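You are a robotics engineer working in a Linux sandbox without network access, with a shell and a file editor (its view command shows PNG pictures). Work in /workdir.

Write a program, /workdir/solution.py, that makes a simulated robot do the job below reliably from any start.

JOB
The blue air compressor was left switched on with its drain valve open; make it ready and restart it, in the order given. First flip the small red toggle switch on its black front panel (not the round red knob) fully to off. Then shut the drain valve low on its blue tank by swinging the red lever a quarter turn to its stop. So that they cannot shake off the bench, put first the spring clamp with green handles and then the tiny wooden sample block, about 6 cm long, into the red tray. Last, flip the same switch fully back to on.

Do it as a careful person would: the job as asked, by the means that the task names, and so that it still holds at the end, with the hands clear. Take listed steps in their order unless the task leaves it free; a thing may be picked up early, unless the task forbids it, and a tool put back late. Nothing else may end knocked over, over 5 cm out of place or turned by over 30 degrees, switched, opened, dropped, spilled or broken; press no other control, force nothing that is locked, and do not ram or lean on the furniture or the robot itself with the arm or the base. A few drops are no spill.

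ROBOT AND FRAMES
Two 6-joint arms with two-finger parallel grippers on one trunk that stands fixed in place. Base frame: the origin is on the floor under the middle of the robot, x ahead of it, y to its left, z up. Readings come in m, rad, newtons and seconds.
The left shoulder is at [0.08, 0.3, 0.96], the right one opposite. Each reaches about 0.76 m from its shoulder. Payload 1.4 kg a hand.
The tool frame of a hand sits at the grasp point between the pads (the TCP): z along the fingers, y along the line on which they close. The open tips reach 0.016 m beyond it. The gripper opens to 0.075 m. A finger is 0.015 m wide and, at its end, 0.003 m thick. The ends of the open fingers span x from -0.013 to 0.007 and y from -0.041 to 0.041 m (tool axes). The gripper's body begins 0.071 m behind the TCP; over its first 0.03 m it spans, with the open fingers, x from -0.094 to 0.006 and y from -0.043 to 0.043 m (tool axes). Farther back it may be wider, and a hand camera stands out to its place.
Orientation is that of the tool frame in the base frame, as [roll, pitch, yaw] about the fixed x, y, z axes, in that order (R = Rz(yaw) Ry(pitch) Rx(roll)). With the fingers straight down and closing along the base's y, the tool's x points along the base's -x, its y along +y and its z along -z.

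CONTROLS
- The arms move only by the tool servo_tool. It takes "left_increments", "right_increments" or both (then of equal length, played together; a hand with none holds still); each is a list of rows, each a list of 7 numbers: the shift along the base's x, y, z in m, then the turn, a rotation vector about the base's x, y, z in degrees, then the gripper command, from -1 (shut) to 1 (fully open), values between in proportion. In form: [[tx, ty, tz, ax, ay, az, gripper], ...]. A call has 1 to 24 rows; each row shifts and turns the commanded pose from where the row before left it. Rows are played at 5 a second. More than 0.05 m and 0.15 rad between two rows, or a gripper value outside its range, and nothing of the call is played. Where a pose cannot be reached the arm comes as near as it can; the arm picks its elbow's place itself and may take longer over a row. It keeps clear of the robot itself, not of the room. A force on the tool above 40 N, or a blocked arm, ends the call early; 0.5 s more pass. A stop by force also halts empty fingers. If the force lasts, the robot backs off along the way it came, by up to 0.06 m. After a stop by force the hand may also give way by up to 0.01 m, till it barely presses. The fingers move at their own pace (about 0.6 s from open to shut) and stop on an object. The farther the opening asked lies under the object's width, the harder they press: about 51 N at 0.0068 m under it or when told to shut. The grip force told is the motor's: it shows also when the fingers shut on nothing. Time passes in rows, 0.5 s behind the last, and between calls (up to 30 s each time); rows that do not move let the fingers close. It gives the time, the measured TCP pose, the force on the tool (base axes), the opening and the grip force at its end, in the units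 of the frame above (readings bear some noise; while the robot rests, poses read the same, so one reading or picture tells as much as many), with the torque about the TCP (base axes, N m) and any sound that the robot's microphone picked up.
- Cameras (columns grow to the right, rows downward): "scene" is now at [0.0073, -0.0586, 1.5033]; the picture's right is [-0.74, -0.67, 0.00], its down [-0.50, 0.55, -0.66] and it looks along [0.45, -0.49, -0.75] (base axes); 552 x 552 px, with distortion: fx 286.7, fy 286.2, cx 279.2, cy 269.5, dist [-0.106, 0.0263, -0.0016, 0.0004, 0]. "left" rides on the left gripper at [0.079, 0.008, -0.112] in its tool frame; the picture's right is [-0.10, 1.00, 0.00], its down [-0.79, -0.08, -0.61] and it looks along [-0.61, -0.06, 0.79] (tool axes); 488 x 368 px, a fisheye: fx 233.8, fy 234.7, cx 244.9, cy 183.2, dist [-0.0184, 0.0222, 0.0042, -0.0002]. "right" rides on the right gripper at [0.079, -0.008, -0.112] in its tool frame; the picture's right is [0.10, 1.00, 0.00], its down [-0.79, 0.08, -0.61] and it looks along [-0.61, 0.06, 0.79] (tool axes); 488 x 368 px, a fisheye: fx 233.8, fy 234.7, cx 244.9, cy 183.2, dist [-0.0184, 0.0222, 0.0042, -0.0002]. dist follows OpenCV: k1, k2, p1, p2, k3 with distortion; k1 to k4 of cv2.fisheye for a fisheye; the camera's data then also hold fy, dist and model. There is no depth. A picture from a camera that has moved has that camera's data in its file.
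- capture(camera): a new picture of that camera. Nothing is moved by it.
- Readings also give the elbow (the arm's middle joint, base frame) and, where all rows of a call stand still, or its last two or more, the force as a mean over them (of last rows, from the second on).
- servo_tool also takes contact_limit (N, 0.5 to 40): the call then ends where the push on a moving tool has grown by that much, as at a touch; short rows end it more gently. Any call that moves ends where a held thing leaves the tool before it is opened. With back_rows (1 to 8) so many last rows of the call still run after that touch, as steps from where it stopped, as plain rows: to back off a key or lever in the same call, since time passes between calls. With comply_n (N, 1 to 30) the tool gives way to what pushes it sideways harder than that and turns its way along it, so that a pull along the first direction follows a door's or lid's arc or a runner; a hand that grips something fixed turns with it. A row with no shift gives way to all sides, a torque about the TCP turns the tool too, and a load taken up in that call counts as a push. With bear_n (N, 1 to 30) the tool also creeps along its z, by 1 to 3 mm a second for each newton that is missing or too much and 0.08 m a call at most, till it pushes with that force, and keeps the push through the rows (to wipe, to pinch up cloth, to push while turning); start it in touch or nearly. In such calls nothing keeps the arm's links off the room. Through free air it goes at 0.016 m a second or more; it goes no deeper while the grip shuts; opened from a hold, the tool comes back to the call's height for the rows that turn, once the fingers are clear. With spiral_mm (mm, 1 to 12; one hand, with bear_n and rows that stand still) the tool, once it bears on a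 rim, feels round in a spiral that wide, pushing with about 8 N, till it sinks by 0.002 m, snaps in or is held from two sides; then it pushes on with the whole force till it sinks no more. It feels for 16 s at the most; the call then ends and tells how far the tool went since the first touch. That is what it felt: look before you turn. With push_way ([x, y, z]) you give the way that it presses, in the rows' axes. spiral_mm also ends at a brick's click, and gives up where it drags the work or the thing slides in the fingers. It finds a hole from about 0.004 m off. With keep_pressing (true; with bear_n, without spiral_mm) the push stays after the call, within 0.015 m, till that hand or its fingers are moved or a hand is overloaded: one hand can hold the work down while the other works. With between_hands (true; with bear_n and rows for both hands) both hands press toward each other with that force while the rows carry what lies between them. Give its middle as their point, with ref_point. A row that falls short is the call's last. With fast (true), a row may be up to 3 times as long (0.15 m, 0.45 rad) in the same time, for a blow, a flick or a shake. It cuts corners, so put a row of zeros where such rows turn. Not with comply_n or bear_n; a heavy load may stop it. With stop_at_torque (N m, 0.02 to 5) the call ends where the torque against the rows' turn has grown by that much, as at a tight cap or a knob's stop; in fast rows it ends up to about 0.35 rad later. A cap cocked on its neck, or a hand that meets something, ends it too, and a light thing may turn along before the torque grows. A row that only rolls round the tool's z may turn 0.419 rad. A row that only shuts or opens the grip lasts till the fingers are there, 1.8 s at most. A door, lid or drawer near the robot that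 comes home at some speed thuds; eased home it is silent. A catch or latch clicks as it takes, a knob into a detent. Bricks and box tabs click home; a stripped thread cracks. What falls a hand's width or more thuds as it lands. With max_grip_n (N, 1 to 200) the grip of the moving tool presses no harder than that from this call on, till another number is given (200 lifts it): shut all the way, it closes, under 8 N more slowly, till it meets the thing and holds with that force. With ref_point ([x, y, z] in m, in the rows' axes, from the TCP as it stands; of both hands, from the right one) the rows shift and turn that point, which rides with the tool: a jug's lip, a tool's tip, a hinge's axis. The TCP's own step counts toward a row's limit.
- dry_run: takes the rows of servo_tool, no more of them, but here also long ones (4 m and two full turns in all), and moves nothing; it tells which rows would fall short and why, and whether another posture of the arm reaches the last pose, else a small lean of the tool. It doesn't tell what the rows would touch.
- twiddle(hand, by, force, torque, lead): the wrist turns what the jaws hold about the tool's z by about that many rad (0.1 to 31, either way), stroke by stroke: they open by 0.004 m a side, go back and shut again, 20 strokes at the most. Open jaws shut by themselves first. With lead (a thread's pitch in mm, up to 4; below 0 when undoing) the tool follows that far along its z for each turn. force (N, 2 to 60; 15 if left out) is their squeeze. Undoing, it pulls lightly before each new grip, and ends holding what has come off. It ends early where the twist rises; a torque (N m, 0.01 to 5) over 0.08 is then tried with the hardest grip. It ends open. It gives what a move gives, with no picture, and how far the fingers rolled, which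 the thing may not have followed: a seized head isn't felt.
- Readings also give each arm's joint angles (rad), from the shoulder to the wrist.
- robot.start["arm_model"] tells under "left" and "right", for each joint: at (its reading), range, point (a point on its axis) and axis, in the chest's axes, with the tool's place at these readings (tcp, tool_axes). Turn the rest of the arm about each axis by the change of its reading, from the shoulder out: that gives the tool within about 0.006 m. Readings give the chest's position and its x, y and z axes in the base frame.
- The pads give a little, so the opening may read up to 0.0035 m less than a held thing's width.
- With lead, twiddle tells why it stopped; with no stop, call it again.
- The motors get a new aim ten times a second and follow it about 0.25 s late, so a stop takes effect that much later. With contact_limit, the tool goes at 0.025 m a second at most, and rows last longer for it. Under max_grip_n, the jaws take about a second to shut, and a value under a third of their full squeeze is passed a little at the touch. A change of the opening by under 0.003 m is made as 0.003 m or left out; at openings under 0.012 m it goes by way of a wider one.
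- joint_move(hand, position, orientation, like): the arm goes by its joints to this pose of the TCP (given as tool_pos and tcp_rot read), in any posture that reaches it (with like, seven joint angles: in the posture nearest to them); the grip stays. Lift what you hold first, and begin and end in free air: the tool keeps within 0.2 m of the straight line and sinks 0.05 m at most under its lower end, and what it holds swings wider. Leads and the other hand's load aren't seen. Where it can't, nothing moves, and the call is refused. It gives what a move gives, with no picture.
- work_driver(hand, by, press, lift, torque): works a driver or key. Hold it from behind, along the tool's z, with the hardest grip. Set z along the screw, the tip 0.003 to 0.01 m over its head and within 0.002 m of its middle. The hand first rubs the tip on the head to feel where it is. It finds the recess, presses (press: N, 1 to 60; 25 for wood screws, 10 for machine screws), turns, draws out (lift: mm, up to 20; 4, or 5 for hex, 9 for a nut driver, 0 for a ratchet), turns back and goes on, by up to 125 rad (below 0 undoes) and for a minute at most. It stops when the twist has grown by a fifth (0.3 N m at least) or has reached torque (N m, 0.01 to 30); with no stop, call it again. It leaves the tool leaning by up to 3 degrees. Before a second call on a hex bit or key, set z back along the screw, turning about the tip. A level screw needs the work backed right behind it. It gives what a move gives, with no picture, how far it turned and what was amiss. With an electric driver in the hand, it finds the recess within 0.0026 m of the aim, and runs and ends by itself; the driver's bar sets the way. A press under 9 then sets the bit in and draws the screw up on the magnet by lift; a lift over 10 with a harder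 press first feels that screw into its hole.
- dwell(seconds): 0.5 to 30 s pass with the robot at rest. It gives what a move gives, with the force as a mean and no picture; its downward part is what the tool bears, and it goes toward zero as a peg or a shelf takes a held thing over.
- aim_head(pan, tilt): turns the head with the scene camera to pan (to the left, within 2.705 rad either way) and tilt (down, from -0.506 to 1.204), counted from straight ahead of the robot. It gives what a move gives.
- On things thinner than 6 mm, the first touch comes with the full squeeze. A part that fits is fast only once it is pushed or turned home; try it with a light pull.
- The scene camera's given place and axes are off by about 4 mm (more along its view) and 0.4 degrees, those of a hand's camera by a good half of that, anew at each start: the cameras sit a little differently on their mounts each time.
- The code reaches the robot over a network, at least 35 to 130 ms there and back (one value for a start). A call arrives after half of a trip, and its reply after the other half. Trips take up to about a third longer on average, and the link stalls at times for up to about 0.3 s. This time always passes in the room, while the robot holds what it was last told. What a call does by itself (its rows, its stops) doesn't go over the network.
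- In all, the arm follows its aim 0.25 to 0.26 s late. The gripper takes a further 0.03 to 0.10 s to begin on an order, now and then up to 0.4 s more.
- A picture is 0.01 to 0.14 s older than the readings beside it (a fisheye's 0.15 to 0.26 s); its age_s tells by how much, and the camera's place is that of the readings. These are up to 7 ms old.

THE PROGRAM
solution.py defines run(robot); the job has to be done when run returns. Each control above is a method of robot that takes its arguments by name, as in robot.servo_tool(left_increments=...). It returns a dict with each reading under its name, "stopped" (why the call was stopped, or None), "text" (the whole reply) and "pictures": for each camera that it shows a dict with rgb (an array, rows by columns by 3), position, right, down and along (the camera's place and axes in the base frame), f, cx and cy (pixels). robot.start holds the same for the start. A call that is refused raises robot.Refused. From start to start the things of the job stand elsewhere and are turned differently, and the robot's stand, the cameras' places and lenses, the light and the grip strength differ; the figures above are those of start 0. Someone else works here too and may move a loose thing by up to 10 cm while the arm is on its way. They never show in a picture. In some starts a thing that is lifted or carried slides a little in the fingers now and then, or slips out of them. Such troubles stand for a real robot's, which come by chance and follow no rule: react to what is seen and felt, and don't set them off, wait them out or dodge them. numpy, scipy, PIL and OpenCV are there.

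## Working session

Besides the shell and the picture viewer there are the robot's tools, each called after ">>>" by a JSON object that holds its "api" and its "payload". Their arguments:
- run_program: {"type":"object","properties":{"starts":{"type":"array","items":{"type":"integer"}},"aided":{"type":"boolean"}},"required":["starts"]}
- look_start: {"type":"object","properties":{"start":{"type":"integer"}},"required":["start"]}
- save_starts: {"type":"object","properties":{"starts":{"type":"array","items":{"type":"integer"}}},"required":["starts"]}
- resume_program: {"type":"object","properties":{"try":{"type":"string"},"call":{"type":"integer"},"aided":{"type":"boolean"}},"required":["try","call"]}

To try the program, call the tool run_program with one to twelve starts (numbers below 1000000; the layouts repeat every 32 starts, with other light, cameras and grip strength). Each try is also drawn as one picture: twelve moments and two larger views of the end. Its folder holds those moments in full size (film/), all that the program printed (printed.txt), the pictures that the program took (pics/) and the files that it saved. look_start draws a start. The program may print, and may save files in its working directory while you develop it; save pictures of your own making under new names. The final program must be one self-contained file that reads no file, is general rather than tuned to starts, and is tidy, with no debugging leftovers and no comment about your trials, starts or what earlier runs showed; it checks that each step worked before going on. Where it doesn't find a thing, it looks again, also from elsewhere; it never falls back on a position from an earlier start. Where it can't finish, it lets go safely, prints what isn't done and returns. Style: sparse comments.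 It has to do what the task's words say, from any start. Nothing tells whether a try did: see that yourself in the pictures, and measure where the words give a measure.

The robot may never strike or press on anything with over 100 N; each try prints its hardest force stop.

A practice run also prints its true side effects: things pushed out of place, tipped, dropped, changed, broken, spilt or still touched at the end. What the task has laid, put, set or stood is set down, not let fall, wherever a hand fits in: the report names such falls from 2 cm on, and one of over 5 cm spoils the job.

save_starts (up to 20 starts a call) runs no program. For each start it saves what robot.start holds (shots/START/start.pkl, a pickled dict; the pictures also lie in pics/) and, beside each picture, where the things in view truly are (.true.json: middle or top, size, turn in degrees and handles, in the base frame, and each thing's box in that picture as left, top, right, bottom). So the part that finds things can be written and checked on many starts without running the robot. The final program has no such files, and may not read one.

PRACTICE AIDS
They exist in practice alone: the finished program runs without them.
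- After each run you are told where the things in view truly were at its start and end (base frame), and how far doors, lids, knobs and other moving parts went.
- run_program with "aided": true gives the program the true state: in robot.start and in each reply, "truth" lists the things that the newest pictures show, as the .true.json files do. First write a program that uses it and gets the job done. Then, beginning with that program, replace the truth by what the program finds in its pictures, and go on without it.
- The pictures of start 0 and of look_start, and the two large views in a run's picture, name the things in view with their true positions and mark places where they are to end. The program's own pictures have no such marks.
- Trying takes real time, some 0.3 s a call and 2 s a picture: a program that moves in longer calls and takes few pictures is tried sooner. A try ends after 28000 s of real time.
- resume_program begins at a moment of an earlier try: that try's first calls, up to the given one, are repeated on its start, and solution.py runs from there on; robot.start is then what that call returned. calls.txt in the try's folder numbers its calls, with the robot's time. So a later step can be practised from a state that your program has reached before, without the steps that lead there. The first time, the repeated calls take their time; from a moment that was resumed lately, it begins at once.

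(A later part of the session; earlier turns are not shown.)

```bash
cd /workdir; cat dev/parts/50_arm* 
```

```text
class Trouble(Exception):
    """A step cannot be done."""


class Arm:
    """One arm. `read` holds its joint readings; `error`, which the hand camera measures, makes them true."""

    FRICTION = np.array([4, 14, 8, 6, 5, 3]) * 1e-3
    STIFFNESS = np.array([80, 80, 80, 10, 10, 10])
    DOUBT = np.array([12, 15, 20, 45, 35, 35]) * 1e-3

    def __init__(self, robot, side):
        self.robot, self.side, self.sign = robot, side, 1 if side == 'left' else -1
        self.chain = Chain(robot.start['arm_model'][side], np.array(robot.start['chest position']))
        self.error, self.grip = np.zeros(6), 1.0
        self.load, self.origin = [], None  # the parts of a held thing in the tool frame, and where it was taken
        self.note(robot.start)
        self.aim, self.adrift = self.read.copy(), False
        self.drag = np.array([-self.FRICTION, self.FRICTION])  # how far each joint trails its aim, either way
        view, (p, R) = View(robot.start['pictures'][side]), self.pose()
        self.camera = view.moved(R.T @ (view.p - p), R.T @ view.R)

    def note(self, reply):
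        R = Rotation.from_euler('xyz', reply[self.side + '_tcp_rot']).as_matrix()
        self.read = self.chain.ik(np.array(reply[self.side + '_tool_pos']), R)[0]
        self.width, self.reply = reply[self.side + '_width'], reply
        self.force = np.array(reply[self.side + '_ft_force'])  # dev

    @property
    def q(self):
        return self.read + self.error

    def pose(self):
        return self.chain.fk(self.q)

    def solve(self, p, R):
        """Joint angles for poses, the elbow never quite straight, and the angle that is left to the nearest joint limit."""
        q, beyond = self.chain.ik(p, R)
        spare = np.minimum(q - self.error - self.chain.low - [0, 0, 0.25, 0, 0, 0], self.chain.high - q + self.error)
        q = q + np.maximum(0.2 - q[..., 2:3], 0) * [0, -0.5, 1, -0.5, 0, 0]
        return q, np.where(beyond > 0, -1.0, spare.min(-1))

    def raised(self, q, height):
        """The shoulder alone lifts the hand: nearly straight up, and within reach from any posture."""
        radius = np.linalg.norm((self.chain.fk(q)[0] - self.chain.base)[..., :2], axis=-1) - self.chain.links[0]
        return q - (height / radius)[..., None] * np.eye(6)[1]

    def gaps(self, q, opening, poses, without=()):
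        """Clearance of the fingers with the space between them, that of the rest, and the rest's height over the bench."""
        p, R = self.chain.fk(q)
        fingers, rest = hand_points(opening)
        fingers, rest = carried(np.vstack([fingers, *self.load]), p, R), carried(rest, p, R)
        between = carried(box((0,), np.linspace(0.004 - opening / 2, opening / 2 - 0.004, 11), (0.012,)), p, R)
        joints = self.chain.joints(q)
        links = np.stack([joints[..., 1, :] * (1 - t) + joints[..., 2, :] * t for t in (0.0, 0.4, 0.7, 1.0)] +
                         [joints[..., 3, :] + 0.01 * UP], -2)
        gap = [distance(points, poses, without).min(-1) for points in (fingers, between, rest, links)]
        return (np.minimum(gap[0], gap[1] - 0.004), np.minimum(gap[2], gap[3] - LINK_RADIUS),
                np.minimum(rest[..., 2].min(-1), links[..., 2].min(-1) - LINK_RADIUS) - BENCH)

    def between(self, knots, step):
        """Joint angles along a path, the TCP going about `step` from one to the next."""
        out = [knots[0]]
        for a, b in zip(knots[:-1], knots[1:]):
            p, R = self.chain.fk(np.linspace(a, b, 9))
            turns = Rotation.from_matrix(R[1:] @ np.swapaxes(R[:-1], 1, 2)).magnitude()
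            length = 8 * max(np.linalg.norm(np.diff(p, axis=0), axis=1).max(), 0.3 * turns.max())
            out += list(np.linspace(a, b, int(length / step) + 2)[1:])
        return np.array(out)

    def play(self, aims, step=0.035, **options):
        """Leads the motors' aim through these readings. False if the robot stopped on the way or cut the aim short."""
        aims = np.clip(aims, self.chain.low + [0.01, 0.01, 0.15, 0.01, 0.01, 0.01], self.chain.high - 0.01)
        p, R = self.chain.fk(self.between([self.aim, *aims], step))
        turns = Rotation.from_matrix(R[1:] @ np.swapaxes(R[:-1], 1, 2)).as_rotvec(degrees=True)
        rows = np.c_[np.diff(p, axis=0), turns, np.full(len(turns), self.grip)]
        for part in np.array_split(rows, (len(rows) + 23) // 24):
            reply = self.robot.servo_tool(**{self.side + '_increments': part.tolist()}, **options)
            self.note(reply)
            if reply['stopped'] or 'out of reach' in reply['text']:
                self.aim, self.adrift = self.read.copy(), True
                trace('STOPPED', reply['stopped'])  # dev
                return False
        self.aim = aims[-1]
        return True

    def off(self, reading):
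        """How far the hand is from where it would be at these readings: shift and turn."""
        p, R = self.chain.fk(np.array([self.read, reading]))
        return np.array([np.linalg.norm(p[0] - p[1]), Rotation.from_matrix(R[0] @ R[1].T).magnitude()])

    def go(self, *path, step=0.035, within=None):
        """Moves through true joint angles, each aimed ahead by what friction holds it back. False if it is blocked."""
        path = np.array(path) - self.error
        for attempt in range(5 if within else 1):
            start, lead, aims = self.read, self.aim - self.read, []
            for a, b in zip([start, *path], path):
                lead = np.select([b - a > 0.002, b - a < -0.002],
                                 [np.maximum(lead, self.drag[1]), np.minimum(lead, self.drag[0])], lead)
                aims += [a + lead, b + lead]
            if not self.play(aims, step):
                return False
            lag, moved = self.aim - self.read, self.read - start
            trace('  go', self.side[0], attempt, np.round((self.chain.fk(self.read)[0] - self.chain.fk(path[-1])[0]) * 1000, 1), '%.1f deg' % (self.off(path[-1])[1] / DEG), 'moved', np.round(moved * 1000), 'lag', np.round(lag * 1000), level=2)  # dev
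            if (self.off(self.aim) > (0.04, 0.09)).any():
                trace('BLOCKED')  # dev
                self.play([self.read])
                self.adrift = True
                return False
            if len(path) == 1 and np.abs(moved).max() < 0.4:
                self.drag += 0.5 * (lag - self.drag) * (np.outer([-1, 1], moved) > 0.003)
            if within and (self.off(path[-1]) < (within, 12 * within)).all():
                break
            path = path[-1:]
        return True

    def press(self, force):
        """Pushes with the fingertips by setting each joint's aim off as far as its stiffness asks."""
        p, R = self.chain.fk(self.read + np.vstack([np.zeros(6), 1e-5 * np.eye(6)]))
        tips = p + R @ TIP
        self.play([self.read + (tips[1:] - tips[0]) / 1e-5 @ force / self.STIFFNESS], step=0.02)

    def recover(self):
        """After a stop the motors' aim is not known; a move by the joints, in free air, sets it anew."""
        if self.adrift:
            keys = {'position': '_tool_pos', 'orientation': '_tcp_rot', 'like': '_joint angles'}
            try:
                reply = self.robot.joint_move(hand=self.side, **{k: self.reply[self.side + v] for k, v in keys.items()})
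            except self.robot.Refused:
                return
            self.aim, self.adrift = self.read.copy(), False
            self.note(reply)

    def close_in(self, q):
        """Goes forward to `q`. What it then lacks in depth is hardly made up, for the tips may be touching."""
        p, R = self.chain.fk(q)
        if not self.go(q, step=0.008):
            return False
        lacking = max((p - self.pose()[0]) @ R[:, 2] - 0.002, 0)
        return lacking < 0.007 and self.go(self.solve(p - lacking * R[:, 2], R)[0], within=0.004)

    def draw_back(self, way):
        p, R = self.pose()
        self.go(self.solve(p - way * R[:, 2], R)[0], step=0.008)

    def set_grip(self, width):
        self.grip = float(np.clip(2 * width / 0.075 - 1, -1, 1))

    def open_to(self, width, **options):
        self.set_grip(width)
        self.play([self.aim], **options)

    def travel(self, goal, poses, within=None):
        """Goes to `goal` over the things on the bench, raising both ends of the way as much as is needed."""
        self.recover()
        start, routes = self.q, []
        for up, down in itertools.product((0.0, 0.05, 0.12, 0.22), repeat=2):
            a, b = self.raised(start, up), self.raised(goal, down)
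            for fold in (0.0, 0.5):
                middle = (a + b) / 2 + fold * np.array([0, -1.0, 0.8, 0, 0, 0])
                knots = [start] + [a] * (up > 0) + [middle] * (fold > 0) + [b] * (down > 0) + [goal]
                if (np.array(knots[1:-1]).reshape(-1, 6) > self.chain.high - 0.03).any():
                    continue
                q = self.between(knots, 0.02)
                fingers, rest, height = self.gaps(q, self.width, poses)
                p, R = self.chain.fk(q)
                tips = carried(np.vstack([TIP, *self.load]), p, R)[..., 2].min(-1) - BENCH
                away = np.minimum(*(np.linalg.norm((p - end)[:, :2], axis=1) for end in p[[0, -1]]))
                gap = np.minimum(np.minimum(fingers, rest), np.where(away > 0.03, np.minimum(tips, height) - CLUTTER, 1))
                routes.append((short(gap, 0.045).sum() + 0.004 * len(q), gap.min() - min(gap[0], gap[-1], 0.02), knots))
        _, margin, knots = min(routes, key=lambda route: route[0] + 100 * (route[1] < -0.008))
        trace(' travel', self.side, len(knots), 'cost %.2f margin %.3f' % (_, margin), level=2)  # dev
        if margin < -0.008:
            raise Trouble('no free way for the %s arm' % self.side)
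        if not self.go(*knots[1:], within=within):
            raise Trouble('the %s arm was stopped on its way' % self.side)

    def views(self, view):
        """A picture of the hand camera as a function that gives its View for any joint angles."""
        view = view.moved(self.camera.p, self.camera.R).without(hand_parts(self.width)[:3] + self.load, 4)

        def at(q):
            p, R = self.chain.fk(q)
            return view.moved(p + R @ view.p, R @ view.R)
        return at

    def look(self):
        """A new picture, as a function that gives its View for any joint error."""
        self.note(self.robot.dwell(seconds=0.5))
        at, read = self.views(View(self.robot.capture(camera=self.side)['pictures'][self.side])), self.read
        return lambda error: at(read + error)

    def measured(self, views, marks):
        """The joint error with which shapes of known place fit a picture best."""
        fits = [refine(lambda x: (views(x), marks), guess, self.error, self.DOUBT, (20, 14, 10, 6, 4, 3))
                for guess in (self.error, align(views, self.error, self.DOUBT, marks))]
        return max(fits, key=lambda x: np.dot(*match(views(x), marks)) - 0.02 * (((x - self.error) / self.DOUBT) ** 2).sum())

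    def vantage(self, q, shape, poses):
        """Joint angles that hover near `q` and bring as much of a shape into sight as can be."""
        (p, R), at = self.chain.fk(q), self.views(self.camera)
        shift, height = np.array(list(itertools.product((-0.03, 0.0, 0.03, 0.06, 0.09), (HOVER, HOVER + 0.03)))).T
        q, spare = self.solve(p + np.outer(shift, R[:, 0] * [1, 1, 0]) / np.hypot(*R[:2, 0]), R)
        q = self.raised(q, height)
        fingers, rest, height_of_rest = self.gaps(q, 0.075, poses)
        sight = [np.mean([match(view.moved(view.p + [*off, 0], view.R), shape)[1] for off in grid(0.02, 0.02)[::2]])
                 for view in map(at, q)]
        cost = 2 * height + np.abs(shift) / 2 + 2 * short(np.minimum(fingers, rest), 0.035) + (spare < 0.04) * 10
        return q[(cost + short(height_of_rest, CLUTTER) - sight).argmin()]

    def lookout(self, place, poses):
        """The cost and the joint angles for seeing all round a place from as steeply above as can be."""
        heading = np.arctan2(*(place - self.chain.base[:2])[::-1])
        slant, yaw, pitch, roll = DEG * np.array(list(itertools.product(
            range(0, 41, 10), range(-40, 41, 20), range(30, 91, 10), range(-110, 111, 55)))).T
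        R = tool_rot(heading + yaw, pitch, roll)
        p = np.r_[place, BENCH] + 0.27 * (rot(2, heading) @ rot(1, -slant))[..., 2] - R @ self.camera.p
        q, spare = self.solve(p, R)
        view, around = self.camera.without(hand_parts(self.width)[:3], 4), grid(0.13, 0.065) + place
        hidden = sample(view.hidden.astype(np.float32), view.project((np.c_[around, np.full(25, BENCH)] - p[:, None]) @ R), 1.0)
        cost = 3 * hidden.mean(1) + slant + 0.1 * np.abs(q - self.q).max(1) + 10 * (spare < 0.05)
        best = np.argsort(cost)[:80]
        cost = cost[best] + 10 * short(np.min(self.gaps(q[best], self.width, poses), 0), 0.04)
        return cost.min(), q[best[cost.argmin()]]

    def hidden_in(self, view):
        joints = self.chain.joints(self.q)
        cube = box(*[(-0.034, 0.034)] * 3) @ rot(2, self.q[0]).T
        links = np.vstack([np.linspace(a, b, 6) for a, b in zip(joints[:-1], joints[1:])])[:, None] + cube
        parts = [*links, *(carried(part, *self.pose()) for part in hand_parts(self.width))]
        return view.without([part for part in parts if ((part - view.p) @ view.R[:, 2]).min() > 0.05], 4)
```

```bash
cd /workdir; cat dev/parts/60_world* dev/parts/70_controls* 
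```

```text
class World:
    """What is known of the bench: poses (x, y, yaw) of its things and the angles of switch and lever."""

    def __init__(self, robot):
        self.robot, self.arms = robot, [Arm(robot, side) for side in ('left', 'right')]
        self.poses, self.forms, self.angles = {}, {}, np.array([SWITCH_THROW, np.pi / 2])
        self.refuted = []  # places where the head camera saw a thing and the hand camera did not
        self.failed = {name: [] for name in FORMS}  # poses at which a thing did not come to lie flat
        self.mended = dict.fromkeys(FORMS, 0)  # how often a thing in the tray was to be taken up again
        self.handled, self.laid, self.setbacks = set(), set(), 0
        self.edge, self.timber_score = -1.0, 0.66
        self.eye = self.without_arms(View(robot.start['pictures']['scene']))
        self.centre = self.eye.onto_level(self.eye.p + self.eye.R[:, 2], BENCH)

    def rest(self, arm):
        """A posture high up and off to the side of the work."""
        dx, dy = self.centre - arm.chain.base[:2]
        return np.array([np.clip(np.arctan2(dy, dx) + arm.sign * 70 * DEG, -1.6, 1.6), -0.5, 1.75, 0.55, 0, 0])

    def wake(self):
        for arm in self.arms:
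            p, R = arm.pose()
            lifted = arm.solve(p + np.linspace(0, max(BENCH + 0.1 - p[2], 0), 3)[1:, None] * UP, R)[0]
            arm.go(*lifted, arm.raised(lifted[-1], 0.12), np.r_[arm.q[0], self.rest(arm)[1:]], self.rest(arm))

    def employ(self, arm):
        """Parks all arms but this one."""
        for other in self.arms:
            if other is not arm and np.abs(other.q - self.rest(other)).max() > 0.25:
                other.travel(self.rest(other), self.poses)

    def overview(self, spot):
        """A picture of the head camera, aimed at a spot on the bench."""
        self.robot.aim_head(pan=float(np.arctan2(spot[1], spot[0])),
                            tilt=float(min(np.arctan2(self.eye.p[2] - BENCH, np.hypot(*spot)), 1.2)))
        self.robot.dwell(seconds=0.5)
        return self.without_arms(View(self.robot.capture(camera='scene')['pictures']['scene']))

    def without_arms(self, view):
        for arm in self.arms:
            view = arm.hidden_in(view)
        return view

    def survey(self):
        """Finds compressor and tray with the head camera, and the timber that stands in the way."""
        first = self.centre
        for turn in (0.0, 0.3, -0.3, 0.7, -0.7, 1.2, -1.2):
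            self.centre = rot(2, turn)[:2, :2] @ first
            self.employ(None)
            pose = find_compressor(self.overview(self.centre), compressor_shape(*self.angles))
            if pose is None:
                continue
            self.poses['compressor'], self.centre = pose, placed(np.array([-0.26, -0.03, 0]), pose)[:2]
            self.employ(None)
            view = self.overview(rot(2, turn / 2)[:2, :2] @ self.centre)
            if self.get_bearings(view):
                self.mind_timber(self.eye)
                for name in FORMS:
                    self.spot(view, self.looks_of(name), 0.62)
                return
        raise Trouble('compressor and tray were not found')

    def get_bearings(self, view):
        """Places compressor, bench edge, tray and timber by a picture of the head camera. False if it shows no tray."""
        shape, old = compressor_shape(*self.angles), self.poses['compressor']
        self.shift_to(refine(lambda x: (view, at_pose(shape, x)), old, old, (0.02, 0.02, 0.05)))
        self.edge = bench_edge(view, self.poses['compressor'])
        if not self.spot(view, [TRAY], 0.6):
            return False
        self.mind_timber(view)
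        return True

    def shift_to(self, compressor):
        """The things keep their places to the compressor when a camera sees that a little elsewhere."""
        shift = (compressor - self.poses['compressor']) * [1, 1, 0]
        self.poses = {name: pose + shift for name, pose in self.poses.items()} | {'compressor': compressor}

    def mind_timber(self, view):
        if self.timber_score < 0.8:
            self.timber_score = self.spot(view, [TIMBER], self.timber_score) or self.timber_score

    def looks_of(self, name):
        return FORMS[name] if name in self.handled else FORMS[name][:1]

    def keep(self, thing, pose):
        if thing is TRAY and 'tray' in self.poses:
            for name in FORMS.keys() & self.poses:
                if self.in_tray(self.poses[name]):
                    self.poses[name] = self.poses[name] + [*(pose - self.poses['tray'])[:2], 0]
        self.forms[thing.name], self.poses[thing.name] = thing, pose
        if thing.name == 'clamp' and 'block' in self.poses and distance(np.r_[self.poses['block'][:2], BENCH], {'clamp': pose}) <= 0:
            del self.poses['block']

    def others(self, *names):
        """The parts of the things on the bench but these."""
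        shapes = {key: thing.shape for key, thing in self.forms.items() if key not in names}
        shapes['compressor'] = [(None, HOUSING), (None, TANK)]
        return [placed(corners, self.poses[key]) for key in shapes.keys() & self.poses for _, corners in shapes[key]]

    def in_tray(self, places, slack=0.0):
        x, y, yaw = self.poses['tray']
        return (np.abs((places[..., :2] - [x, y]) @ rot(2, yaw)[:2, :2]) - slack < TRAY_FLOOR_HALF).all(-1)

    def from_edge(self, places):
        x, y, yaw = self.poses['compressor']
        return (places[..., :2] - [x, y]) @ [np.cos(yaw), np.sin(yaw)] - self.edge

    def floor(self, pose):
        return TRAY_FLOOR * self.in_tray(pose)

    def edges(self, thing, pose):
        """The parts of a thing that it is fitted by, raised if it lies in the tray."""
        lift = self.floor(pose) * UP if thing.grips else 0.0
        return [(channel, corners + lift) for channel, corners in thing.shape[:thing.known_by]]

    def propped(self, thing, pose):
        """Whether a pose is clearly tipped, and such that the thing could rest in it against another."""
        corners = placed(thing.corners(), pose)
        points = np.linspace(corners[:, None], corners[None], 5).reshape(-1, 3)
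        low, high = corners[:, 2].min() - BENCH, corners[:, 2].max() - BENCH
        return (-0.012 < low < TRAY_TOP + 0.012 and high > 0.035 and abs(thing.tip[1]) < 70 * DEG and
                distance(points, self.poses, [thing.name]).min() < 0.015)

    def belief(self, view, thing, pose):
        """The rating of a thing at a pose, without what stands in front of it; 0 where it cannot be."""
        if self.from_edge(pose) < 0:
            return 0.0
        if not thing.grips:
            return rating(view, thing, pose)
        ends = placed(np.vstack([np.vstack([c, c.mean(0)]) for _, c in self.edges(thing, pose)]), pose)
        if thing.tip and not self.propped(thing, pose):
            return 0.0
        sight = (view.p - ends) / np.linalg.norm(view.p - ends, axis=1, keepdims=True)
        rays = ends + np.arange(0, 0.12, 0.004)[:, None, None] * sight
        screens = [placed(piece, self.poses[name]) for name in self.forms.keys() & self.poses.keys() - {thing.name, 'block'}
                   for ranges, outside in box_distances(rays, name, self.poses[name]) if outside.min() < 0
                   for piece in pieces(*ranges)]
        return rating(view.without(screens + self.others(thing.name, 'tray', 'timber', 'block'), 0), thing, pose, self.floor(pose))

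    def spot(self, view, forms, least, not_at=()):
        """Looks for a thing all over the work place. Its rating, or 0 if it is not found."""
        name, found = forms[0].name, [(0.0, 0.0, None, None)]
        beyond = [] if view.fisheye else [placed(box((self.edge - 0.02, self.edge - 0.3), (y, y + 0.1), (0,)),
                                                 self.poses['compressor']) for y in np.arange(-0.5, 0.5, 0.1)]
        areas = [(view.without(beyond + (self.others(name) if name != 'tray' else []), 1), self.centre, 0.36)]
        if forms[0].grips:
            areas.append((view.without(self.others(name, 'tray'), 0), self.poses['tray'][:2], 0.12))
        for rank, thing in enumerate(forms):
            for part, centre, reach in areas:
                for pose in candidates(part, thing, centre, reach, 0.12):
                    pose = fitted(part, self.edges(thing, pose), pose)
                    if all(np.hypot(*(pose - p)[:2]) > 0.03 for p in not_at):
                        score = self.belief(part, thing, pose)
                        far = max(np.hypot(*(pose[:2] - self.centre)) - 0.25, 0)
                        found.append((score - far - 0.1 * (rank > 0) if score > least else 0.0, score, thing, pose))
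            if max(entry[0] for entry in found) > 0.7:
                break
        merit, score, thing, pose = max(found, key=lambda entry: entry[0])
        trace('spot', name, np.round(sorted((f[0] for f in found), reverse=True)[:4], 2), versus(name, pose))  # dev
        if merit > 0:
            self.keep(thing, pose)
            snap(view, [at_pose(thing.shape, pose)], name)  # dev
        return score if merit > 0 else 0.0

    def landmarks(self, arm, views, with_tray):
        """The known things that a hand's picture shows, and the arm's error as measured by them."""
        compressor = at_pose(compressor_shape(*self.angles), self.poses['compressor'])[2:]
        for marks in [at_pose(TRAY.shape, self.poses['tray']) + compressor] * with_tray + [compressor]:
            if match(views(arm.error), marks)[1].sum() > 0.35:
                error = arm.measured(views, marks)
                clear, sight = match(views(error), marks)
                sure = clear @ sight > 1.2 if marks is compressor else clear[0] > 0.75 and sight[0] > 0.3
                if sure and np.abs((error - arm.error) / arm.DOUBT).max() < 3:
                    return marks, error
        return [], arm.error

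    def look_down(self, arm, forms, near, reach=0.13):
        """Looks for a thing with the hand camera, and measures the arm's error by it and by its neighbours."""
        views, name = arm.look(), forms[0].name
        marks, error = self.landmarks(arm, views, name != 'tray')
        searched = views(error).without(self.others(name, 'tray', 'clamp', 'block'), 2)

        def fit(thing, pose, doubt=(0.006, 0.006, 0.06), reach=22 if name == 'tray' else 10, marks=marks, error=error):
            guess, doubt = np.r_[error, pose, thing.tip], np.r_[arm.DOUBT, doubt, (0.3, 0.3, 0.02)[:len(thing.tip)]]
            x = refine(lambda x: (views(x[:6]), at_pose(self.edges(thing.tipped(x[9:]), pose), x[6:9]) + marks),
                       guess, guess, doubt, [r for r in (45, 30, 22, 15, 10, 7, 5, 3, 2) if r <= reach])
            thing, x = thing.tipped(x[9:]), x[:9]
            expected = np.hypot(*(x[6:8] - near[:2])) < 0.025 and abs(wrap(x[8] - near[2], thing.period)) < 0.2
            score = self.belief(views(x[:6]), thing, x[6:]) + 0.15 * expected
            fits.append((score - 0.1 * (thing is not forms[0]) - 0.05 * (not marks), score, thing, x))

        def best():
            return max(fits, key=lambda entry: entry[0])[1:]

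        fits, known = [], self.forms.get(name, forms[0])
        fit(known, near)
        if name == 'tray' and best()[0] < 0.9:
            fit(TRAY, near, marks=[], error=arm.measured(views, at_pose(TRAY.shape, near)))
        if name == 'clamp' and best()[0] < 1:
            fit(known, near, reach=45)
            fit(known, near, reach=22, marks=[], error=arm.error)
        for thing in forms:
            if best()[0] < (1.0 if thing.tip else 0.85):
                for pose in candidates(searched, thing, near[:2], reach, 0.045):
                    fit(thing, pose, (0.05, 0.05, 0.5))
        score, thing, x = best()
        if score < (0.8 if name == 'block' and np.hypot(*(x[6:8] - near[:2])) > 0.025 else 0.62):
            trace('look', name, 'NOT SEEN %.2f' % score); snap(views(error), [marks] * bool(marks), 'miss')  # dev
            return False
        x[8] = near[2] + wrap(x[8] - near[2], thing.period)
        trace('look', name, arm.side, '%.2f' % score, np.round(np.array(thing.tip) * [57, 57, 1000][:len(thing.tip)]), 'EDGE' * (thing is CLAMP_ON_EDGE), 'marks %d' % len(marks), np.round(x[:6] * 1000), 'dp', np.round((arm.chain.fk(arm.read + x[:6])[0] - arm.chain.fk(arm.read)[0]) * 1000), 'change', np.round((x[6:] - near) * [1000, 1000, 57]), versus(name, x[6:]))  # dev
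        snap(views(x[:6]), [at_pose(self.edges(thing, x[6:]), x[6:]) + marks], name)  # dev
        arm.error = x[:6]
        self.keep(thing, x[6:])
        self.mind_timber(views(arm.error))
        return True

    def look_over(self, name, near):
        """Looks for a thing from above a place, with the hand that gets there best."""
        (cost, q), arm = min(((arm.lookout(near[:2], self.poses), arm) for arm in self.arms), key=lambda o: o[0][0])
        trace('lookout', arm.side, '%.2f' % cost, np.round(q, 2))  # dev
        if cost > 4:
            return False
        self.employ(arm)
        arm.travel(q, self.poses)
        return self.look_down(arm, self.looks_of(name), near, 0.17)

    def confirm(self, name):
        """Looks from above for a thing whose place is in doubt, and strikes that place off if it is not there."""
        if not self.look_over(name, self.poses[name]):
            self.refuted.append(self.poses.pop(name))
        return name in self.poses

    def look_at_panel(self, arm):
        """Measures the arm's error against the compressor, and reads switch and lever."""
        views, guess = arm.look(), np.r_[0.8 * arm.error, self.poses['compressor'], self.angles]
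        doubt = np.r_[arm.DOUBT, 0.006, 0.006, 0.02, 0.4, 0.4]

        def model(x):
            return views(x[:6]), at_pose(compressor_shape(*x[9:]), x[6:9])
        x = refine(model, np.r_[arm.measured(views, model(guess)[1][2:]), guess[6:]], guess, doubt, (12, 8, 6, 4))
        for part, control in enumerate((SWITCH, VALVE)):
            trials = [np.r_[x[:9 + part], angle, x[10 + part:]] for angle in np.linspace(*control.ends, 13)]
            x = max(trials, key=lambda trial: redness(*model(trial), part))
        guess[9:] = x[9:]
        x = refine(model, x, guess, doubt, (5, 4, 3, 2))
        clear, sight = match(*model(x))
        snap(model(x)[0], [model(x)[1]], 'panel')  # dev
        trace('panel', arm.side, np.round(x[:6] * 1000), 'dp', np.round((arm.chain.fk(arm.read + x[:6])[0] - arm.chain.fk(arm.read)[0]) * 1000), 'angles', np.round(x[9:] / DEG, 1), 'true', now('compressor switch'), now('tank drain valve'), np.round(clear, 1), np.round(sight[:2], 1))  # dev
        if clear @ sight < 1.2:
            return np.zeros(2, bool)
        read = (clear[:2] > 0.55) & (sight[:2] > 0.4)
        arm.error, self.angles = x[:6], np.where(read, x[9:], self.angles)
        self.shift_to(x[6:9])
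        return read


# The arms are too soft to push switch or lever over, but they twist well: each is pinched and turned about its axis.

class Control(NamedTuple):
    name: str
    part: int
    ends: tuple
    slack: float  # how near to an end it must be seen
    snaps: bool
    pivot: np.ndarray
    axis: tuple
    points: tuple  # where the handle points at angle 0
    radius: float  # where it is pinched
    size: tuple  # its length and width between the pads
    pad: float  # how far beyond the TCP the pads take it
    lead: float  # how far the jaws may be turned ahead of it
    box: tuple
    pitches: range
    rolls: range


SWITCH = Control('switch', 0, (-SWITCH_THROW, SWITCH_THROW), 12 * DEG, True, SWITCH_PIVOT, (0, 1, 0), (-1, 0, 0),
                 0.016, (0.02, 0.007), 0.008, 27 * DEG, PADDLE_BOX, range(-20, 21, 2), range(-95, -84, 5))
VALVE = Control('valve', 1, (0.0, np.pi / 2), 4 * DEG, False, VALVE_PIVOT, (-1, 0, 0), (0, -1, 0),
                0.019, (0.048, 0.0124), 0.006, 82 * DEG, LEVER_BOX, range(8, 33, 4), range(-112, -69, 6))
STAND_OFF = 0.055


def plan_stroke(world, control, goal, most_lead):
    """The arm, the opening, the turning axis and the poses (p, R) of the best stroke toward `goal`."""
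    pose, angle = world.poses['compressor'], np.clip(world.angles[control.part], *control.ends)
    frame, pivot = rot(2, pose[2]), placed(control.pivot, pose)
    along = frame @ Rotation.from_rotvec(angle * np.array(control.axis)).apply(control.points)
    axis = frame @ control.axis * (1 if goal > np.mean(control.ends) else -1)
    yaw, pitch, roll, swivel = np.array(list(itertools.product(
        range(-35, 26, 5), control.pitches, control.rolls, (0, 1)))).T
    R = frame @ tool_rot(yaw * DEG, pitch * DEG, roll * DEG)
    lead = wrap(np.arctan2(-R[..., 1] @ along, R[..., 1] @ np.cross(axis, along)) - 0.7, np.pi) + 0.7
    askew = np.abs(R[..., 1] @ axis)
    keep = (lead > 0) & (lead < most_lead) & (askew < 0.37)
    dislike = 3 * askew ** 2 + (yaw * DEG) ** 2 + 0.2 * swivel
    R, lead, swivel, dislike = (values[keep, None] for values in (R, lead, swivel, dislike))
    opening = min(0.072, np.dot(control.size, [np.sin(lead.max()), np.cos(lead.max())]) + 0.022)
    turns = np.arange(0, abs(goal - angle) + 0.27, 0.1)
    if control.snaps:  # the squeeze draws the paddle in line with the jaws, and it goes the last bit by itself
        dislike = dislike + 10 * np.maximum(abs(goal - angle) - 0.15 - turns - lead, 0) + turns
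    else:
        dislike = dislike + 3 * (turns[-1] - turns)
    swing = Rotation.from_rotvec(turns[:, None] * axis).as_matrix()
    # The handle can swivel between the pads, which lets the fingers keep their heading.
    heading = apply(np.swapaxes(swing @ R, -1, -2), R[..., 2])
    R = swing @ R @ rot(1, swivel * np.arctan2(heading[..., 0], heading[..., 2]))
    p = pivot + control.radius * swing @ along - R @ [-0.002, 0, control.pad]
    best = (np.inf,)
    for arm in world.arms:
        q, spare = arm.solve(p, R)
        back, spare_back = arm.solve(p - STAND_OFF * R[..., 2], R)
        fine = np.cumprod((spare > 0.03) & (spare_back > 0.03), 1) > 0
        fingers, rest, height = np.minimum(*(arm.gaps(j[fine], opening, world.poses, [control.box]) for j in (q, back)))
        cost = np.full(fine.shape, np.inf)
        cost[fine] = np.where((fingers > 0) & (rest > 0.004) & (height > 0.012), 0, np.inf)
        cost[fine] += 3 * short(rest, 0.025) + 2 * short(height, 0.04) + 2 * short(fingers, 0.006) + short(spare[fine], 0.2)
        cost = np.maximum.accumulate(cost, 1) + dislike
        cost[:, :2] = np.inf
        k, last = np.unravel_index(cost.argmin(), cost.shape)
        if cost[k, last] < best[0]:
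            best = cost[k, last], arm, opening, axis, p[k, :last + 1], R[k, :last + 1]
            note = 'stroke %s %s from %.0f: cost %.2f ypr %s sw %d lead %.0f turn %.0f open %.3f gaps %s' % (control.name, arm.side, angle / DEG, cost[k, last], np.round(Rotation.from_matrix(frame.T @ R[k, 0] @ LEVEL.T).as_euler('ZYX', degrees=True)), swivel[k, 0], lead[k, 0] / DEG, turns[last] / DEG, opening, np.round(np.min(arm.gaps(q[k, :last + 1], opening, world.poses, [control.box]), 1) * 1000))  # dev
    if best[0] == np.inf:
        raise Trouble('the %s is out of reach' % control.name)
    trace(note)  # dev
    return best[1:]


def twist(arm, stroke, axis, limit):
    """Takes a pinched handle through the stroke's joint angles. True if it would not follow."""
    start = arm.read - stroke[0]
    for before, q in zip(stroke, stroke[1:]):
        moved = arm.play([start + q + np.clip(q - before, -1.3 * arm.FRICTION, 1.3 * arm.FRICTION)], step=0.02)
        behind = Rotation.from_matrix(arm.chain.fk(arm.aim)[1] @ arm.chain.fk(arm.read)[1].T).as_rotvec() @ axis
        trace('  twist %.3f' % behind, 'width', arm.width, 'lag', np.round((arm.aim - arm.read) * 1000), arm.force)  # dev
        if behind > limit or not moved:
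            return True
    return False


def set_control(world, control, goal):
    """Turns a control to one of its ends, stroke by stroke, until the hand camera shows it there."""
    twist_limit, most_lead = 0.125, control.lead
    for _ in range(9):
        angle, planned = world.angles[control.part], world.poses['compressor']
        arm, opening, axis, places, axes = plan_stroke(world, control, goal, most_lead)

        def joints(back=0.0):
            p, R = shifted(places, axes, planned, world.poses['compressor'])
            return arm.solve(p - back * R[..., 2], R)[0]

        def inspect():
            for back in (0.0, 0.03, -0.02):
                if back:
                    arm.go(joints(STAND_OFF + back)[0])
                if world.look_at_panel(arm)[control.part]:
                    return world.angles[control.part]
            raise Trouble('the %s cannot be made out' % control.name)

        world.employ(arm)
        arm.set_grip(opening)
        arm.travel(joints(STAND_OFF)[0], world.poses)
        if abs(inspect() - angle) > 0.3:
            if abs(world.angles[control.part] - goal) < control.slack:
                return
            continue
        arm.go(joints(0.028)[0], within=0.002)
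        world.look_at_panel(arm)
        arm.go(joints(0.028)[0], within=0.002)
        in_reach = arm.solve(*shifted(places[0], axes[0], planned, world.poses['compressor']))[1] > -0.15
        if not (in_reach and arm.close_in(joints()[0])):
            arm.draw_back(0.03)
            continue
        arm.open_to(0.0, max_grip_n=200)
        trace('pinched', arm.width, 'force', arm.force)  # dev
        first = arm.pose()[1]
        stalled = arm.width > 0.003 and twist(arm, joints(), axis, twist_limit)
        turned = Rotation.from_matrix(arm.pose()[1] @ first.T).as_rotvec() @ axis
        arm.play([arm.read])
        arm.open_to(min(arm.width + 0.018, opening))
        if control.snaps:
            arm.draw_back(0.006)
            arm.press(4.5 * np.sign(goal) * UP)
            trace('pressed', np.round((arm.aim - arm.read) * 1000), arm.force)  # dev
            arm.play([arm.read])
        arm.draw_back(0.045)
        arm.recover()
        arm.go(joints(STAND_OFF)[0])
        world.angles[control.part] = goal if control.snaps else max(angle - turned, goal)
        if abs(inspect() - goal) < control.slack:
            return
        twist_limit = min(twist_limit + 0.03 * stalled, 0.2)
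        most_lead = max(most_lead - 0.15 * control.snaps, 0.15)
    raise Trouble('the %s did not get to its stop' % control.name)
```

```bash
cd /workdir; cat dev/parts/80_carry* dev/parts/90_run*
```

```text
# Carrying: arm, hold and resting place are chosen together by what they cost in clearance and reach.

RELEASE = 0.014


class Hold(NamedTuple):
    """A hand's pose in the frame of the thing that it takes."""
    p: np.ndarray
    R: np.ndarray
    opening: float

    def at(self, pose, floor=0.0):
        turn = rot(2, pose[..., 2])
        return apply(turn, self.p) + pose * [1, 1, 0] + (BENCH + floor) * UP, turn @ self.R

    def on(self, form):
        tip = form.tip or (0, 0, 0)
        return Hold(tipping(tip) @ self.p + tip[2] * UP, tipping(tip) @ self.R, self.opening)


class Way(NamedTuple):
    """A way to hold a thing, the fingers leaning about the line on which they close. It is set down with a sideways tilt."""
    arm: Arm
    thing: Thing
    grip: Grip
    heading: float
    lean: float
    tilt: float

    def hold(self, margin=RELEASE, tilt=None):
        opening = min(self.grip.width + margin, 0.074)
        R = rot(2, self.heading) @ rot(0, self.tilt if tilt is None else tilt) @ rot(1, self.lean) @ np.diag([-1.0, 1.0, -1.0])
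        p = -R @ [-0.002, 0, 0.008]
        p[2] = -0.007 - (box((-0.01, 0.007), (-opening / 2, opening / 2), TIP[2:]) @ R[2]).min()
        return Hold(p + self.grip.middle, R, opening)

    def fits(self):
        """Whether the hand keeps clear of those parts of the thing that it does not take."""
        def gap(margin, part):
            hold = self.hold(margin, 0.0)
            return clearance(carried(hand_points(hold.opening)[part], hold.p, hold.R), self.thing.shape)
        return gap(0.028, 1) > 0.008 and gap(0.028, 0) > 0.003 and gap(0.004, 0) > -0.002

    def strain(self, world, hold, poses, floor=0.0, leeway=0.0):
        """How awkward it is to come down on the thing at these poses."""
        q, spare = self.arm.solve(*hold.at(poses, floor))
        cost, fine = np.full(len(q), np.inf), spare > 0.04
        if fine.any():
            column = self.arm.raised(q[fine, None], np.array([0, 0.025, 0.06, HOVER]))
            fingers, rest, height = np.min(self.arm.gaps(column, hold.opening, world.poses, [self.thing.name]), -1)
            fingers, rest = fingers + leeway, rest + leeway
            cost[fine] = np.where((fingers > 0.001) & (rest > 0.005) & (height > 0.012), 0, np.inf)
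            cost[fine] += 3 * short(fingers, 0.015) + 3 * short(rest, 0.028) + 8 * short(rest, 0.017)
            cost[fine] += short(height, 0.04) + short(spare[fine], 0.25)
        return cost

    def joints(self, world, hold, pose, height=0.0):
        return self.arm.raised(self.arm.solve(*hold.at(pose, world.floor(pose)))[0], height)

    def holding(self):
        return self.arm.width > 0.003 and abs(self.arm.width + 0.002 - self.grip.width) < 0.008

    def dislike(self):
        """Upright fingers are best, and a camera low over the bench sees little."""
        hold = self.hold()
        camera = hold.p + hold.R @ self.arm.camera.p
        return self.grip.dislike + self.lean ** 2 + 3 * abs(self.tilt) + 6 * short(camera[2], 0.09)

    def pick(self, world):
        """The cost and the hold for taking the thing where it lies; after setbacks, less clearance will do."""
        pose, leeway, options = world.poses[self.thing.name], 0.002 * min(world.setbacks, 2), []
        for margin, tilt in itertools.product((0.028, 0.016), [tilt for tilt in self.grip.tilts if tilt * self.tilt >= 0]):
            hold = self.hold(margin, tilt).on(world.forms[self.thing.name])
            away = np.abs(self.joints(world, hold, pose, HOVER) - self.arm.q).max()
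            cost = 3 * abs(tilt) + self.dislike() + 2 * short(hold.opening - self.grip.width, 0.028) + 0.25 * min(away, 0.8)
            options.append((cost + self.strain(world, hold, pose[None], world.floor(pose), leeway)[0], hold))
        return min(options, key=lambda option: option[0])

    def landings(self, world, poses, costs):
        """The most promising of these resting places, no two nearly the same, with their full costs."""
        hold = self.hold()
        p, R = hold.at(poses)
        spare = self.arm.solve(p, R)[1]
        fine = np.flatnonzero((spare > 0.04) & np.isfinite(costs))
        gap = distance(carried(np.vstack(hand_points(hold.opening))[::3], p[fine], R[fine]), world.poses,
                       [self.thing.name, 'compressor']).min(1)
        guess = (costs + short(spare, 0.25))[fine] + 4 * short(gap, 0.02)
        order = fine[distinct(poses[fine], np.where(gap > 0, guess, np.inf), 60)]
        return poses[order], costs[order] + self.strain(world, hold, poses[order])


def distinct(poses, costs, count):
    """Indices of the cheapest poses, of those that are nearly the same only one."""
    order = np.argsort(costs)[:np.isfinite(costs).sum()]
    first = np.unique(np.round(poses[order] / [0.02, 0.02, 0.6]), axis=0, return_index=True)[1]
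    return order[np.sort(first)[:count]]


def ways(world, thing):
    options = [Way(arm, thing, grip, grip.heading + flip, lean * DEG, 0.0)
               for arm, grip, flip, lean in itertools.product(world.arms, thing.grips, (0, np.pi), range(-48, 49, 8))]
    return [way._replace(tilt=tilt) for way in options if way.fits() for tilt in (way.grip.tilts if thing is CLAMP else [0.0])]


def footprints(world, thing, places, step):
    """Poses of a thing at these places, how far each is from other things, and the points that it covers."""
    tray = world.poses['tray']
    poses = np.array([(*place, tray[2] + yaw) for place in places for yaw in np.arange(0, 2 * np.pi, step)])
    corners = np.unique(np.vstack([np.vstack([c, (c + c.mean(0)) / 2]) for _, c in thing.shape]) * [1, 1, 0], axis=0)
    points = carried(corners + (BENCH + 0.01) * UP, poses * [1, 1, 0], rot(2, poses[:, 2]))
    return poses, distance(points, world.poses, [thing.name]).min(1), points


def tightness(gap):
    return 8 * short(gap, 0.022) + 10 * short(gap, 0.012)


def tray_places(world, thing):
    tray = world.poses['tray']
    poses, gap, points = footprints(world, thing, grid(0.1, 0.0075) @ rot(2, tray[2])[:2, :2].T + tray[:2], 15 * DEG)
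    keep = world.in_tray(points).all(1) & (gap > 0.003)
    poses, costs = poses[keep], tightness(gap[keep])
    if thing.name == 'clamp':  # it has to leave room for the block
        following = world.forms.get('block', FORMS['block'][0])
        free, wanted, worth = tray_places(world, following), [], []
        for way in ways(world, following._replace(grips=following.grips[:2])):
            places, prices = way.landings(world, *free)
            wanted.append(places * [1, 1, 0] + np.outer(places[:, 2] % np.pi, UP))
            worth.append(prices + (min(way.pick(world)[0], 2.5) if 'block' in world.poses else 0))
        wanted, worth = np.vstack(wanted), np.concatenate(worth)
        best = distinct(wanted, worth, 400)
        points = carried(lattice(following.shape[0][1] * [1, 1, 0.5]) + BENCH * UP, wanted[best] * [1, 1, 0], rot(2, wanted[best, 2]))
        costs += [np.min(worth[best] + tightness(distance(points, {'clamp': pose}).min(1)), initial=15) for pose in poses]
    return poses, costs


def plan_carry(world, name, may_relay):
    """The way to hold a thing, and a place on the bench if it first has to be put nearer."""
    thing = world.forms[name].level()
    free, options = tray_places(world, thing), ways(world, thing)
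    taking = np.array([way.pick(world)[0] for way in options])
    laying = np.array([way.landings(world, *free)[1].min(initial=np.inf) for way in options])
    if laying.min() == np.inf and name == 'block' and 'clamp' in world.poses:
        return plan_carry(world, 'clamp', False)  # to make room
    k = (taking + laying).argmin()
    best = taking[k] + laying[k], k, None
    if may_relay and best[0] > laying.min() + 3:
        area = placed(box(np.arange(-0.36, -0.17, 0.02), np.arange(-0.17, 0.08, 0.024), (0,)), world.poses['compressor'])
        poses, gap, points = footprints(world, thing, area[:, :2], 20 * DEG)
        gap = np.minimum(gap, world.from_edge(points).min(1) - 0.01)
        keep = (gap > 0.025) & ~world.in_tray(points).any(1)
        poses = poses[keep]
        rest = laying + [way.dislike() for way in options]
        onward = np.min([options[j].strain(world, options[j].hold(0.028, 0.0), poses) + rest[j]
                         for j in rest.argsort()[:12]], 0) + short(gap[keep], 0.05) + 2
        for k in taking.argsort()[:12]:
            places, costs = options[k].landings(world, poses, onward)
            if taking[k] + costs.min(initial=np.inf) < best[0]:
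                best = taking[k] + costs.min(), k, places[costs.argmin()]
    cost, k, relay = best
    if cost == np.inf:
        world.confirm(name)
        raise Trouble('the %s is out of reach' % name)
    trace('carry', name, options[k].arm.side, 'cost %.2f pick %.2f lay %.2f (best %.2f) lean %.0f tilt %.0f width %.3f ' % (cost, taking[k], laying[k], laying.min(), options[k].lean / DEG, options[k].tilt / DEG, options[k].grip.width), 'RELAY' * (relay is not None))  # dev
    return options[k], relay


def differs(a, b):
    return np.hypot(*(a - b)[:2]) > 0.015 or abs(wrap(a[2] - b[2])) > 0.15


def take(world, way):
    """Comes down on a thing, looking at it from two heights, and lifts it. False if it has to be planned anew."""
    arm, name = way.arm, way.thing.name
    world.employ(arm)
    limit, near, misses = way.pick(world)[0] + 1.5 + world.setbacks, False, 0
    for _ in range(7):
        (cost, hold), form, before = way.pick(world), world.forms[name], world.poses[name]
        if cost > limit or form.level() is not way.thing:
            return False
        arm.set_grip(hold.opening)
        if near:
            arm.travel(way.joints(world, hold, before, 0.04), world.poses, within=0.004)
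        else:
            arm.travel(arm.vantage(way.joints(world, hold, before), at_pose(form.shape, before), world.poses), world.poses)
        seen = world.look_down(arm, world.looks_of(name), before)
        if not seen and not near:
            world.confirm(name)
            return False
        misses, same = misses + (not seen), not differs(before, world.poses[name])
        if near and same and (seen or misses > 1):
            break
        near = seen and same
    else:
        return False
    (cost, hold), form = way.pick(world), world.forms[name]
    if cost > limit or form.level() is not way.thing:
        return False
    pose = world.poses.pop(name)
    world.handled.add(name)
    world.laid.discard(name)
    arm.set_grip(hold.opening)
    arm.go(way.joints(world, hold._replace(p=hold.p + 0.025 * UP), pose), within=0.002)
    if descend(arm, way.joints(world, hold, pose), 0.012):
        arm.go(way.joints(world, hold, pose), step=0.012, within=0.002)
        arm.open_to(0.0, max_grip_n=200)
    trace('gripped', name, arm.width, np.round((arm.pose()[0] - hold.at(pose)[0]) * 1000), arm.force)  # dev
    if not way.holding():
        arm.open_to(hold.opening)
        arm.go(arm.raised(arm.q, HOVER))
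        return False
    arm.load, arm.origin = [(corners - hold.p) @ hold.R for _, corners in form.shape], arm.q
    arm.go(arm.raised(arm.q, HOVER), step=0.02)
    trace('lifted', name, arm.width)  # dev
    return way.holding()


def descend(arm, q, slack):
    """Lowers a hand gently. False if it comes to rest on something on the way."""
    return arm.go(q, step=0.015) and arm.pose()[0][2] < arm.chain.fk(q)[0][2] + slack


def berth(world, way, like=None):
    """The best pose in the tray for the held thing: of equal ones that most like a former choice, and none that failed."""
    poses, costs = way.landings(world, *tray_places(world, way.thing))
    if costs.min(initial=np.inf) == np.inf:
        raise Trouble('no room for the %s in the tray' % way.thing.name)

    def apart(pose):
        return np.linalg.norm((poses - pose)[:, :2], axis=1) + 0.1 * np.abs(wrap(poses[:, 2] - pose[2]))
    costs += sum(5 * short(apart(pose), 0.05) for pose in world.failed[way.thing.name])
    costs += 0 if like is None else 3 * apart(like)
    trace('berth', np.round(poses[costs.argmin()] - world.poses['tray'], 3), '%.2f' % costs.min())  # dev
    return poses[costs.argmin()]


def approach(world, way):
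    """Brings the held thing over the tray, and settles on a pose there by a look from the hand."""
    arm, pose = way.arm, berth(world, way)
    for _ in range(3):
        tray, before = world.poses['tray'], pose
        arm.travel(arm.vantage(way.joints(world, way.hold(), pose), at_pose(TRAY.shape, tray), world.poses), world.poses)
        seen = world.look_down(arm, [TRAY], tray)
        if not seen and not world.spot(world.overview(tray[:2]), [TRAY], 0.6):
            raise Trouble('the tray is not where it was')
        if way.thing.name == 'block' and 'clamp' in world.poses:
            world.look_down(arm, [world.forms['clamp']], world.poses['clamp'], 0.03)
        pose = berth(world, way, pose)
        if seen and not differs(tray, world.poses['tray']) and abs(wrap(pose[2] - before[2])) < 0.6:
            break
    return pose


def lay(world, way, relay):
    """Sets the held thing down in the tray or at the relay place, and looks where it has come to lie."""
    arm, hold, name = way.arm, way.hold(), way.thing.name
    pose = approach(world, way) if relay is None else relay
    arm.travel(way.joints(world, hold, pose, 0.08), world.poses, within=0.003)
    if not way.holding():
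        raise Trouble('the %s slipped' % name)
    above, down = (way.joints(world, hold, pose, height) for height in (0.025, -0.005))
    slack = min(0.018 + 0.004 * len(world.failed[name]), 0.03)
    if not (descend(arm, above, slack) and arm.go(above, within=0.003) and descend(arm, down, slack + 0.005)):
        trace('NOT DOWN', np.round((arm.pose()[0] - hold.at(pose, world.floor(pose))[0]) * 1000), arm.force)  # dev
        arm.go(arm.raised(arm.q, 0.06), step=0.02)
        world.failed[name].append(pose)
        raise Trouble('the %s did not get down' % name)
    trace('down', arm.width, np.round((arm.pose()[0] - hold.at(pose, world.floor(pose))[0]) * 1000), arm.force)  # dev
    arm.open_to(hold.opening)
    arm.load, down = [], arm.q
    world.laid.add(name)
    world.forms[name] = way.thing
    arm.go(arm.raised(down, 0.08), step=0.02)
    arm.travel(arm.vantage(down, at_pose(way.thing.shape, pose), world.poses), world.poses)
    if not world.look_down(arm, world.looks_of(name), pose):
        world.look_over(name, pose)
    if world.forms[name].tip:
        world.failed[name].append(pose)


def let_go(world):
    """Whatever still hangs in a hand is set down where it was taken."""
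    for arm in world.arms:
        if arm.load and arm.width > 0.003:
            arm.travel(arm.raised(arm.origin, HOVER), world.poses)
            arm.go(arm.raised(arm.origin, 0.025), arm.origin, step=0.015, within=0.003)
            arm.open_to(min(arm.width + RELEASE, 0.075))
            arm.go(arm.raised(arm.q, HOVER))
        arm.load = []


def locate(world, name):
    """Finds a thing with the head camera, else with the hand cameras from all over the work place."""
    world.employ(None)
    world.poses.pop(name, None)
    for turn in (0.0, 0.35, -0.35):
        world.employ(None)
        view = world.overview(rot(2, turn)[:2, :2] @ world.centre)
        world.get_bearings(view)
        for other in FORMS.keys() - {name}:
            world.spot(view, world.looks_of(other), 0.8)
        if world.spot(view, world.looks_of(name), min(0.62 + 0.06 * len(world.refuted), 0.8), world.refuted):
            if not world.in_tray(world.poses[name]) or world.confirm(name):
                return
    places = list(placed(box((-0.32, -0.16), (0.0, -0.19, 0.19), (0,)), world.poses['compressor']))
    places.insert(0 if name in world.handled else len(places), world.poses['tray'])
    if not any(world.look_over(name, np.r_[place[:2], 0.0]) for place in places):
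        world.handled.add(name)
        raise Trouble('the %s was not found' % name)


def stowed(world, name):
    """Whether a thing has been set down in the tray, not fallen into it, and lies there without leaning."""
    if name not in world.poses:
        locate(world, name)
    corners = placed(world.forms[name].corners(), world.poses[name])
    if world.mended[name] > 5:  # it cannot be taken up again, and has to stay as it is
        return world.in_tray(corners.mean(0))
    return name in world.laid and not world.forms[name].tip and world.in_tray(corners, 0.01).all()


def put_in_tray(world, *names):
    """Sees to it that these things lie in the tray, one after the other."""
    world.refuted, relays = [], 0
    locate(world, names[-1])
    for _ in range(14):
        name = next((name for name in names if not stowed(world, name)), None)
        if name is None:
            return
        world.mended[name] += world.in_tray(world.poses[name])
        try:
            way, relay = plan_carry(world, name, relays < 2)
            if take(world, way):
                lay(world, way, relay)
                relays, world.setbacks = relays + (relay is not None), 0
                continue
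        except Trouble as trouble:
            print('Trying again:', trouble)
        world.setbacks += 1
        let_go(world)
    raise Trouble('the %s did not get into the tray' % names[-1])


def run(robot):
    world = World(robot)
    steps = [('switch off', set_control, SWITCH, -SWITCH_THROW), ('drain valve shut', set_control, VALVE, 0.0),
             ('clamp into the tray', put_in_tray, 'clamp'), ('block into the tray', put_in_tray, 'clamp', 'block'),
             ('switch on', set_control, SWITCH, SWITCH_THROW)]
    world.wake()
    for _ in range(4):
        try:
            let_go(world)
            world.survey()
            while steps:
                label, action, *arguments = steps[0]
                action(world, *arguments)
                print('Done:', label)
                steps.pop(0)
            break
        except (Trouble, robot.Refused) as trouble:
            print('Trouble:', trouble)
    try:
        let_go(world)
        world.employ(None)
    except (Trouble, robot.Refused) as trouble:
        print('Trouble:', trouble)
    if steps:
        print('Not done:', ', '.join(step[0] for step in steps))
```

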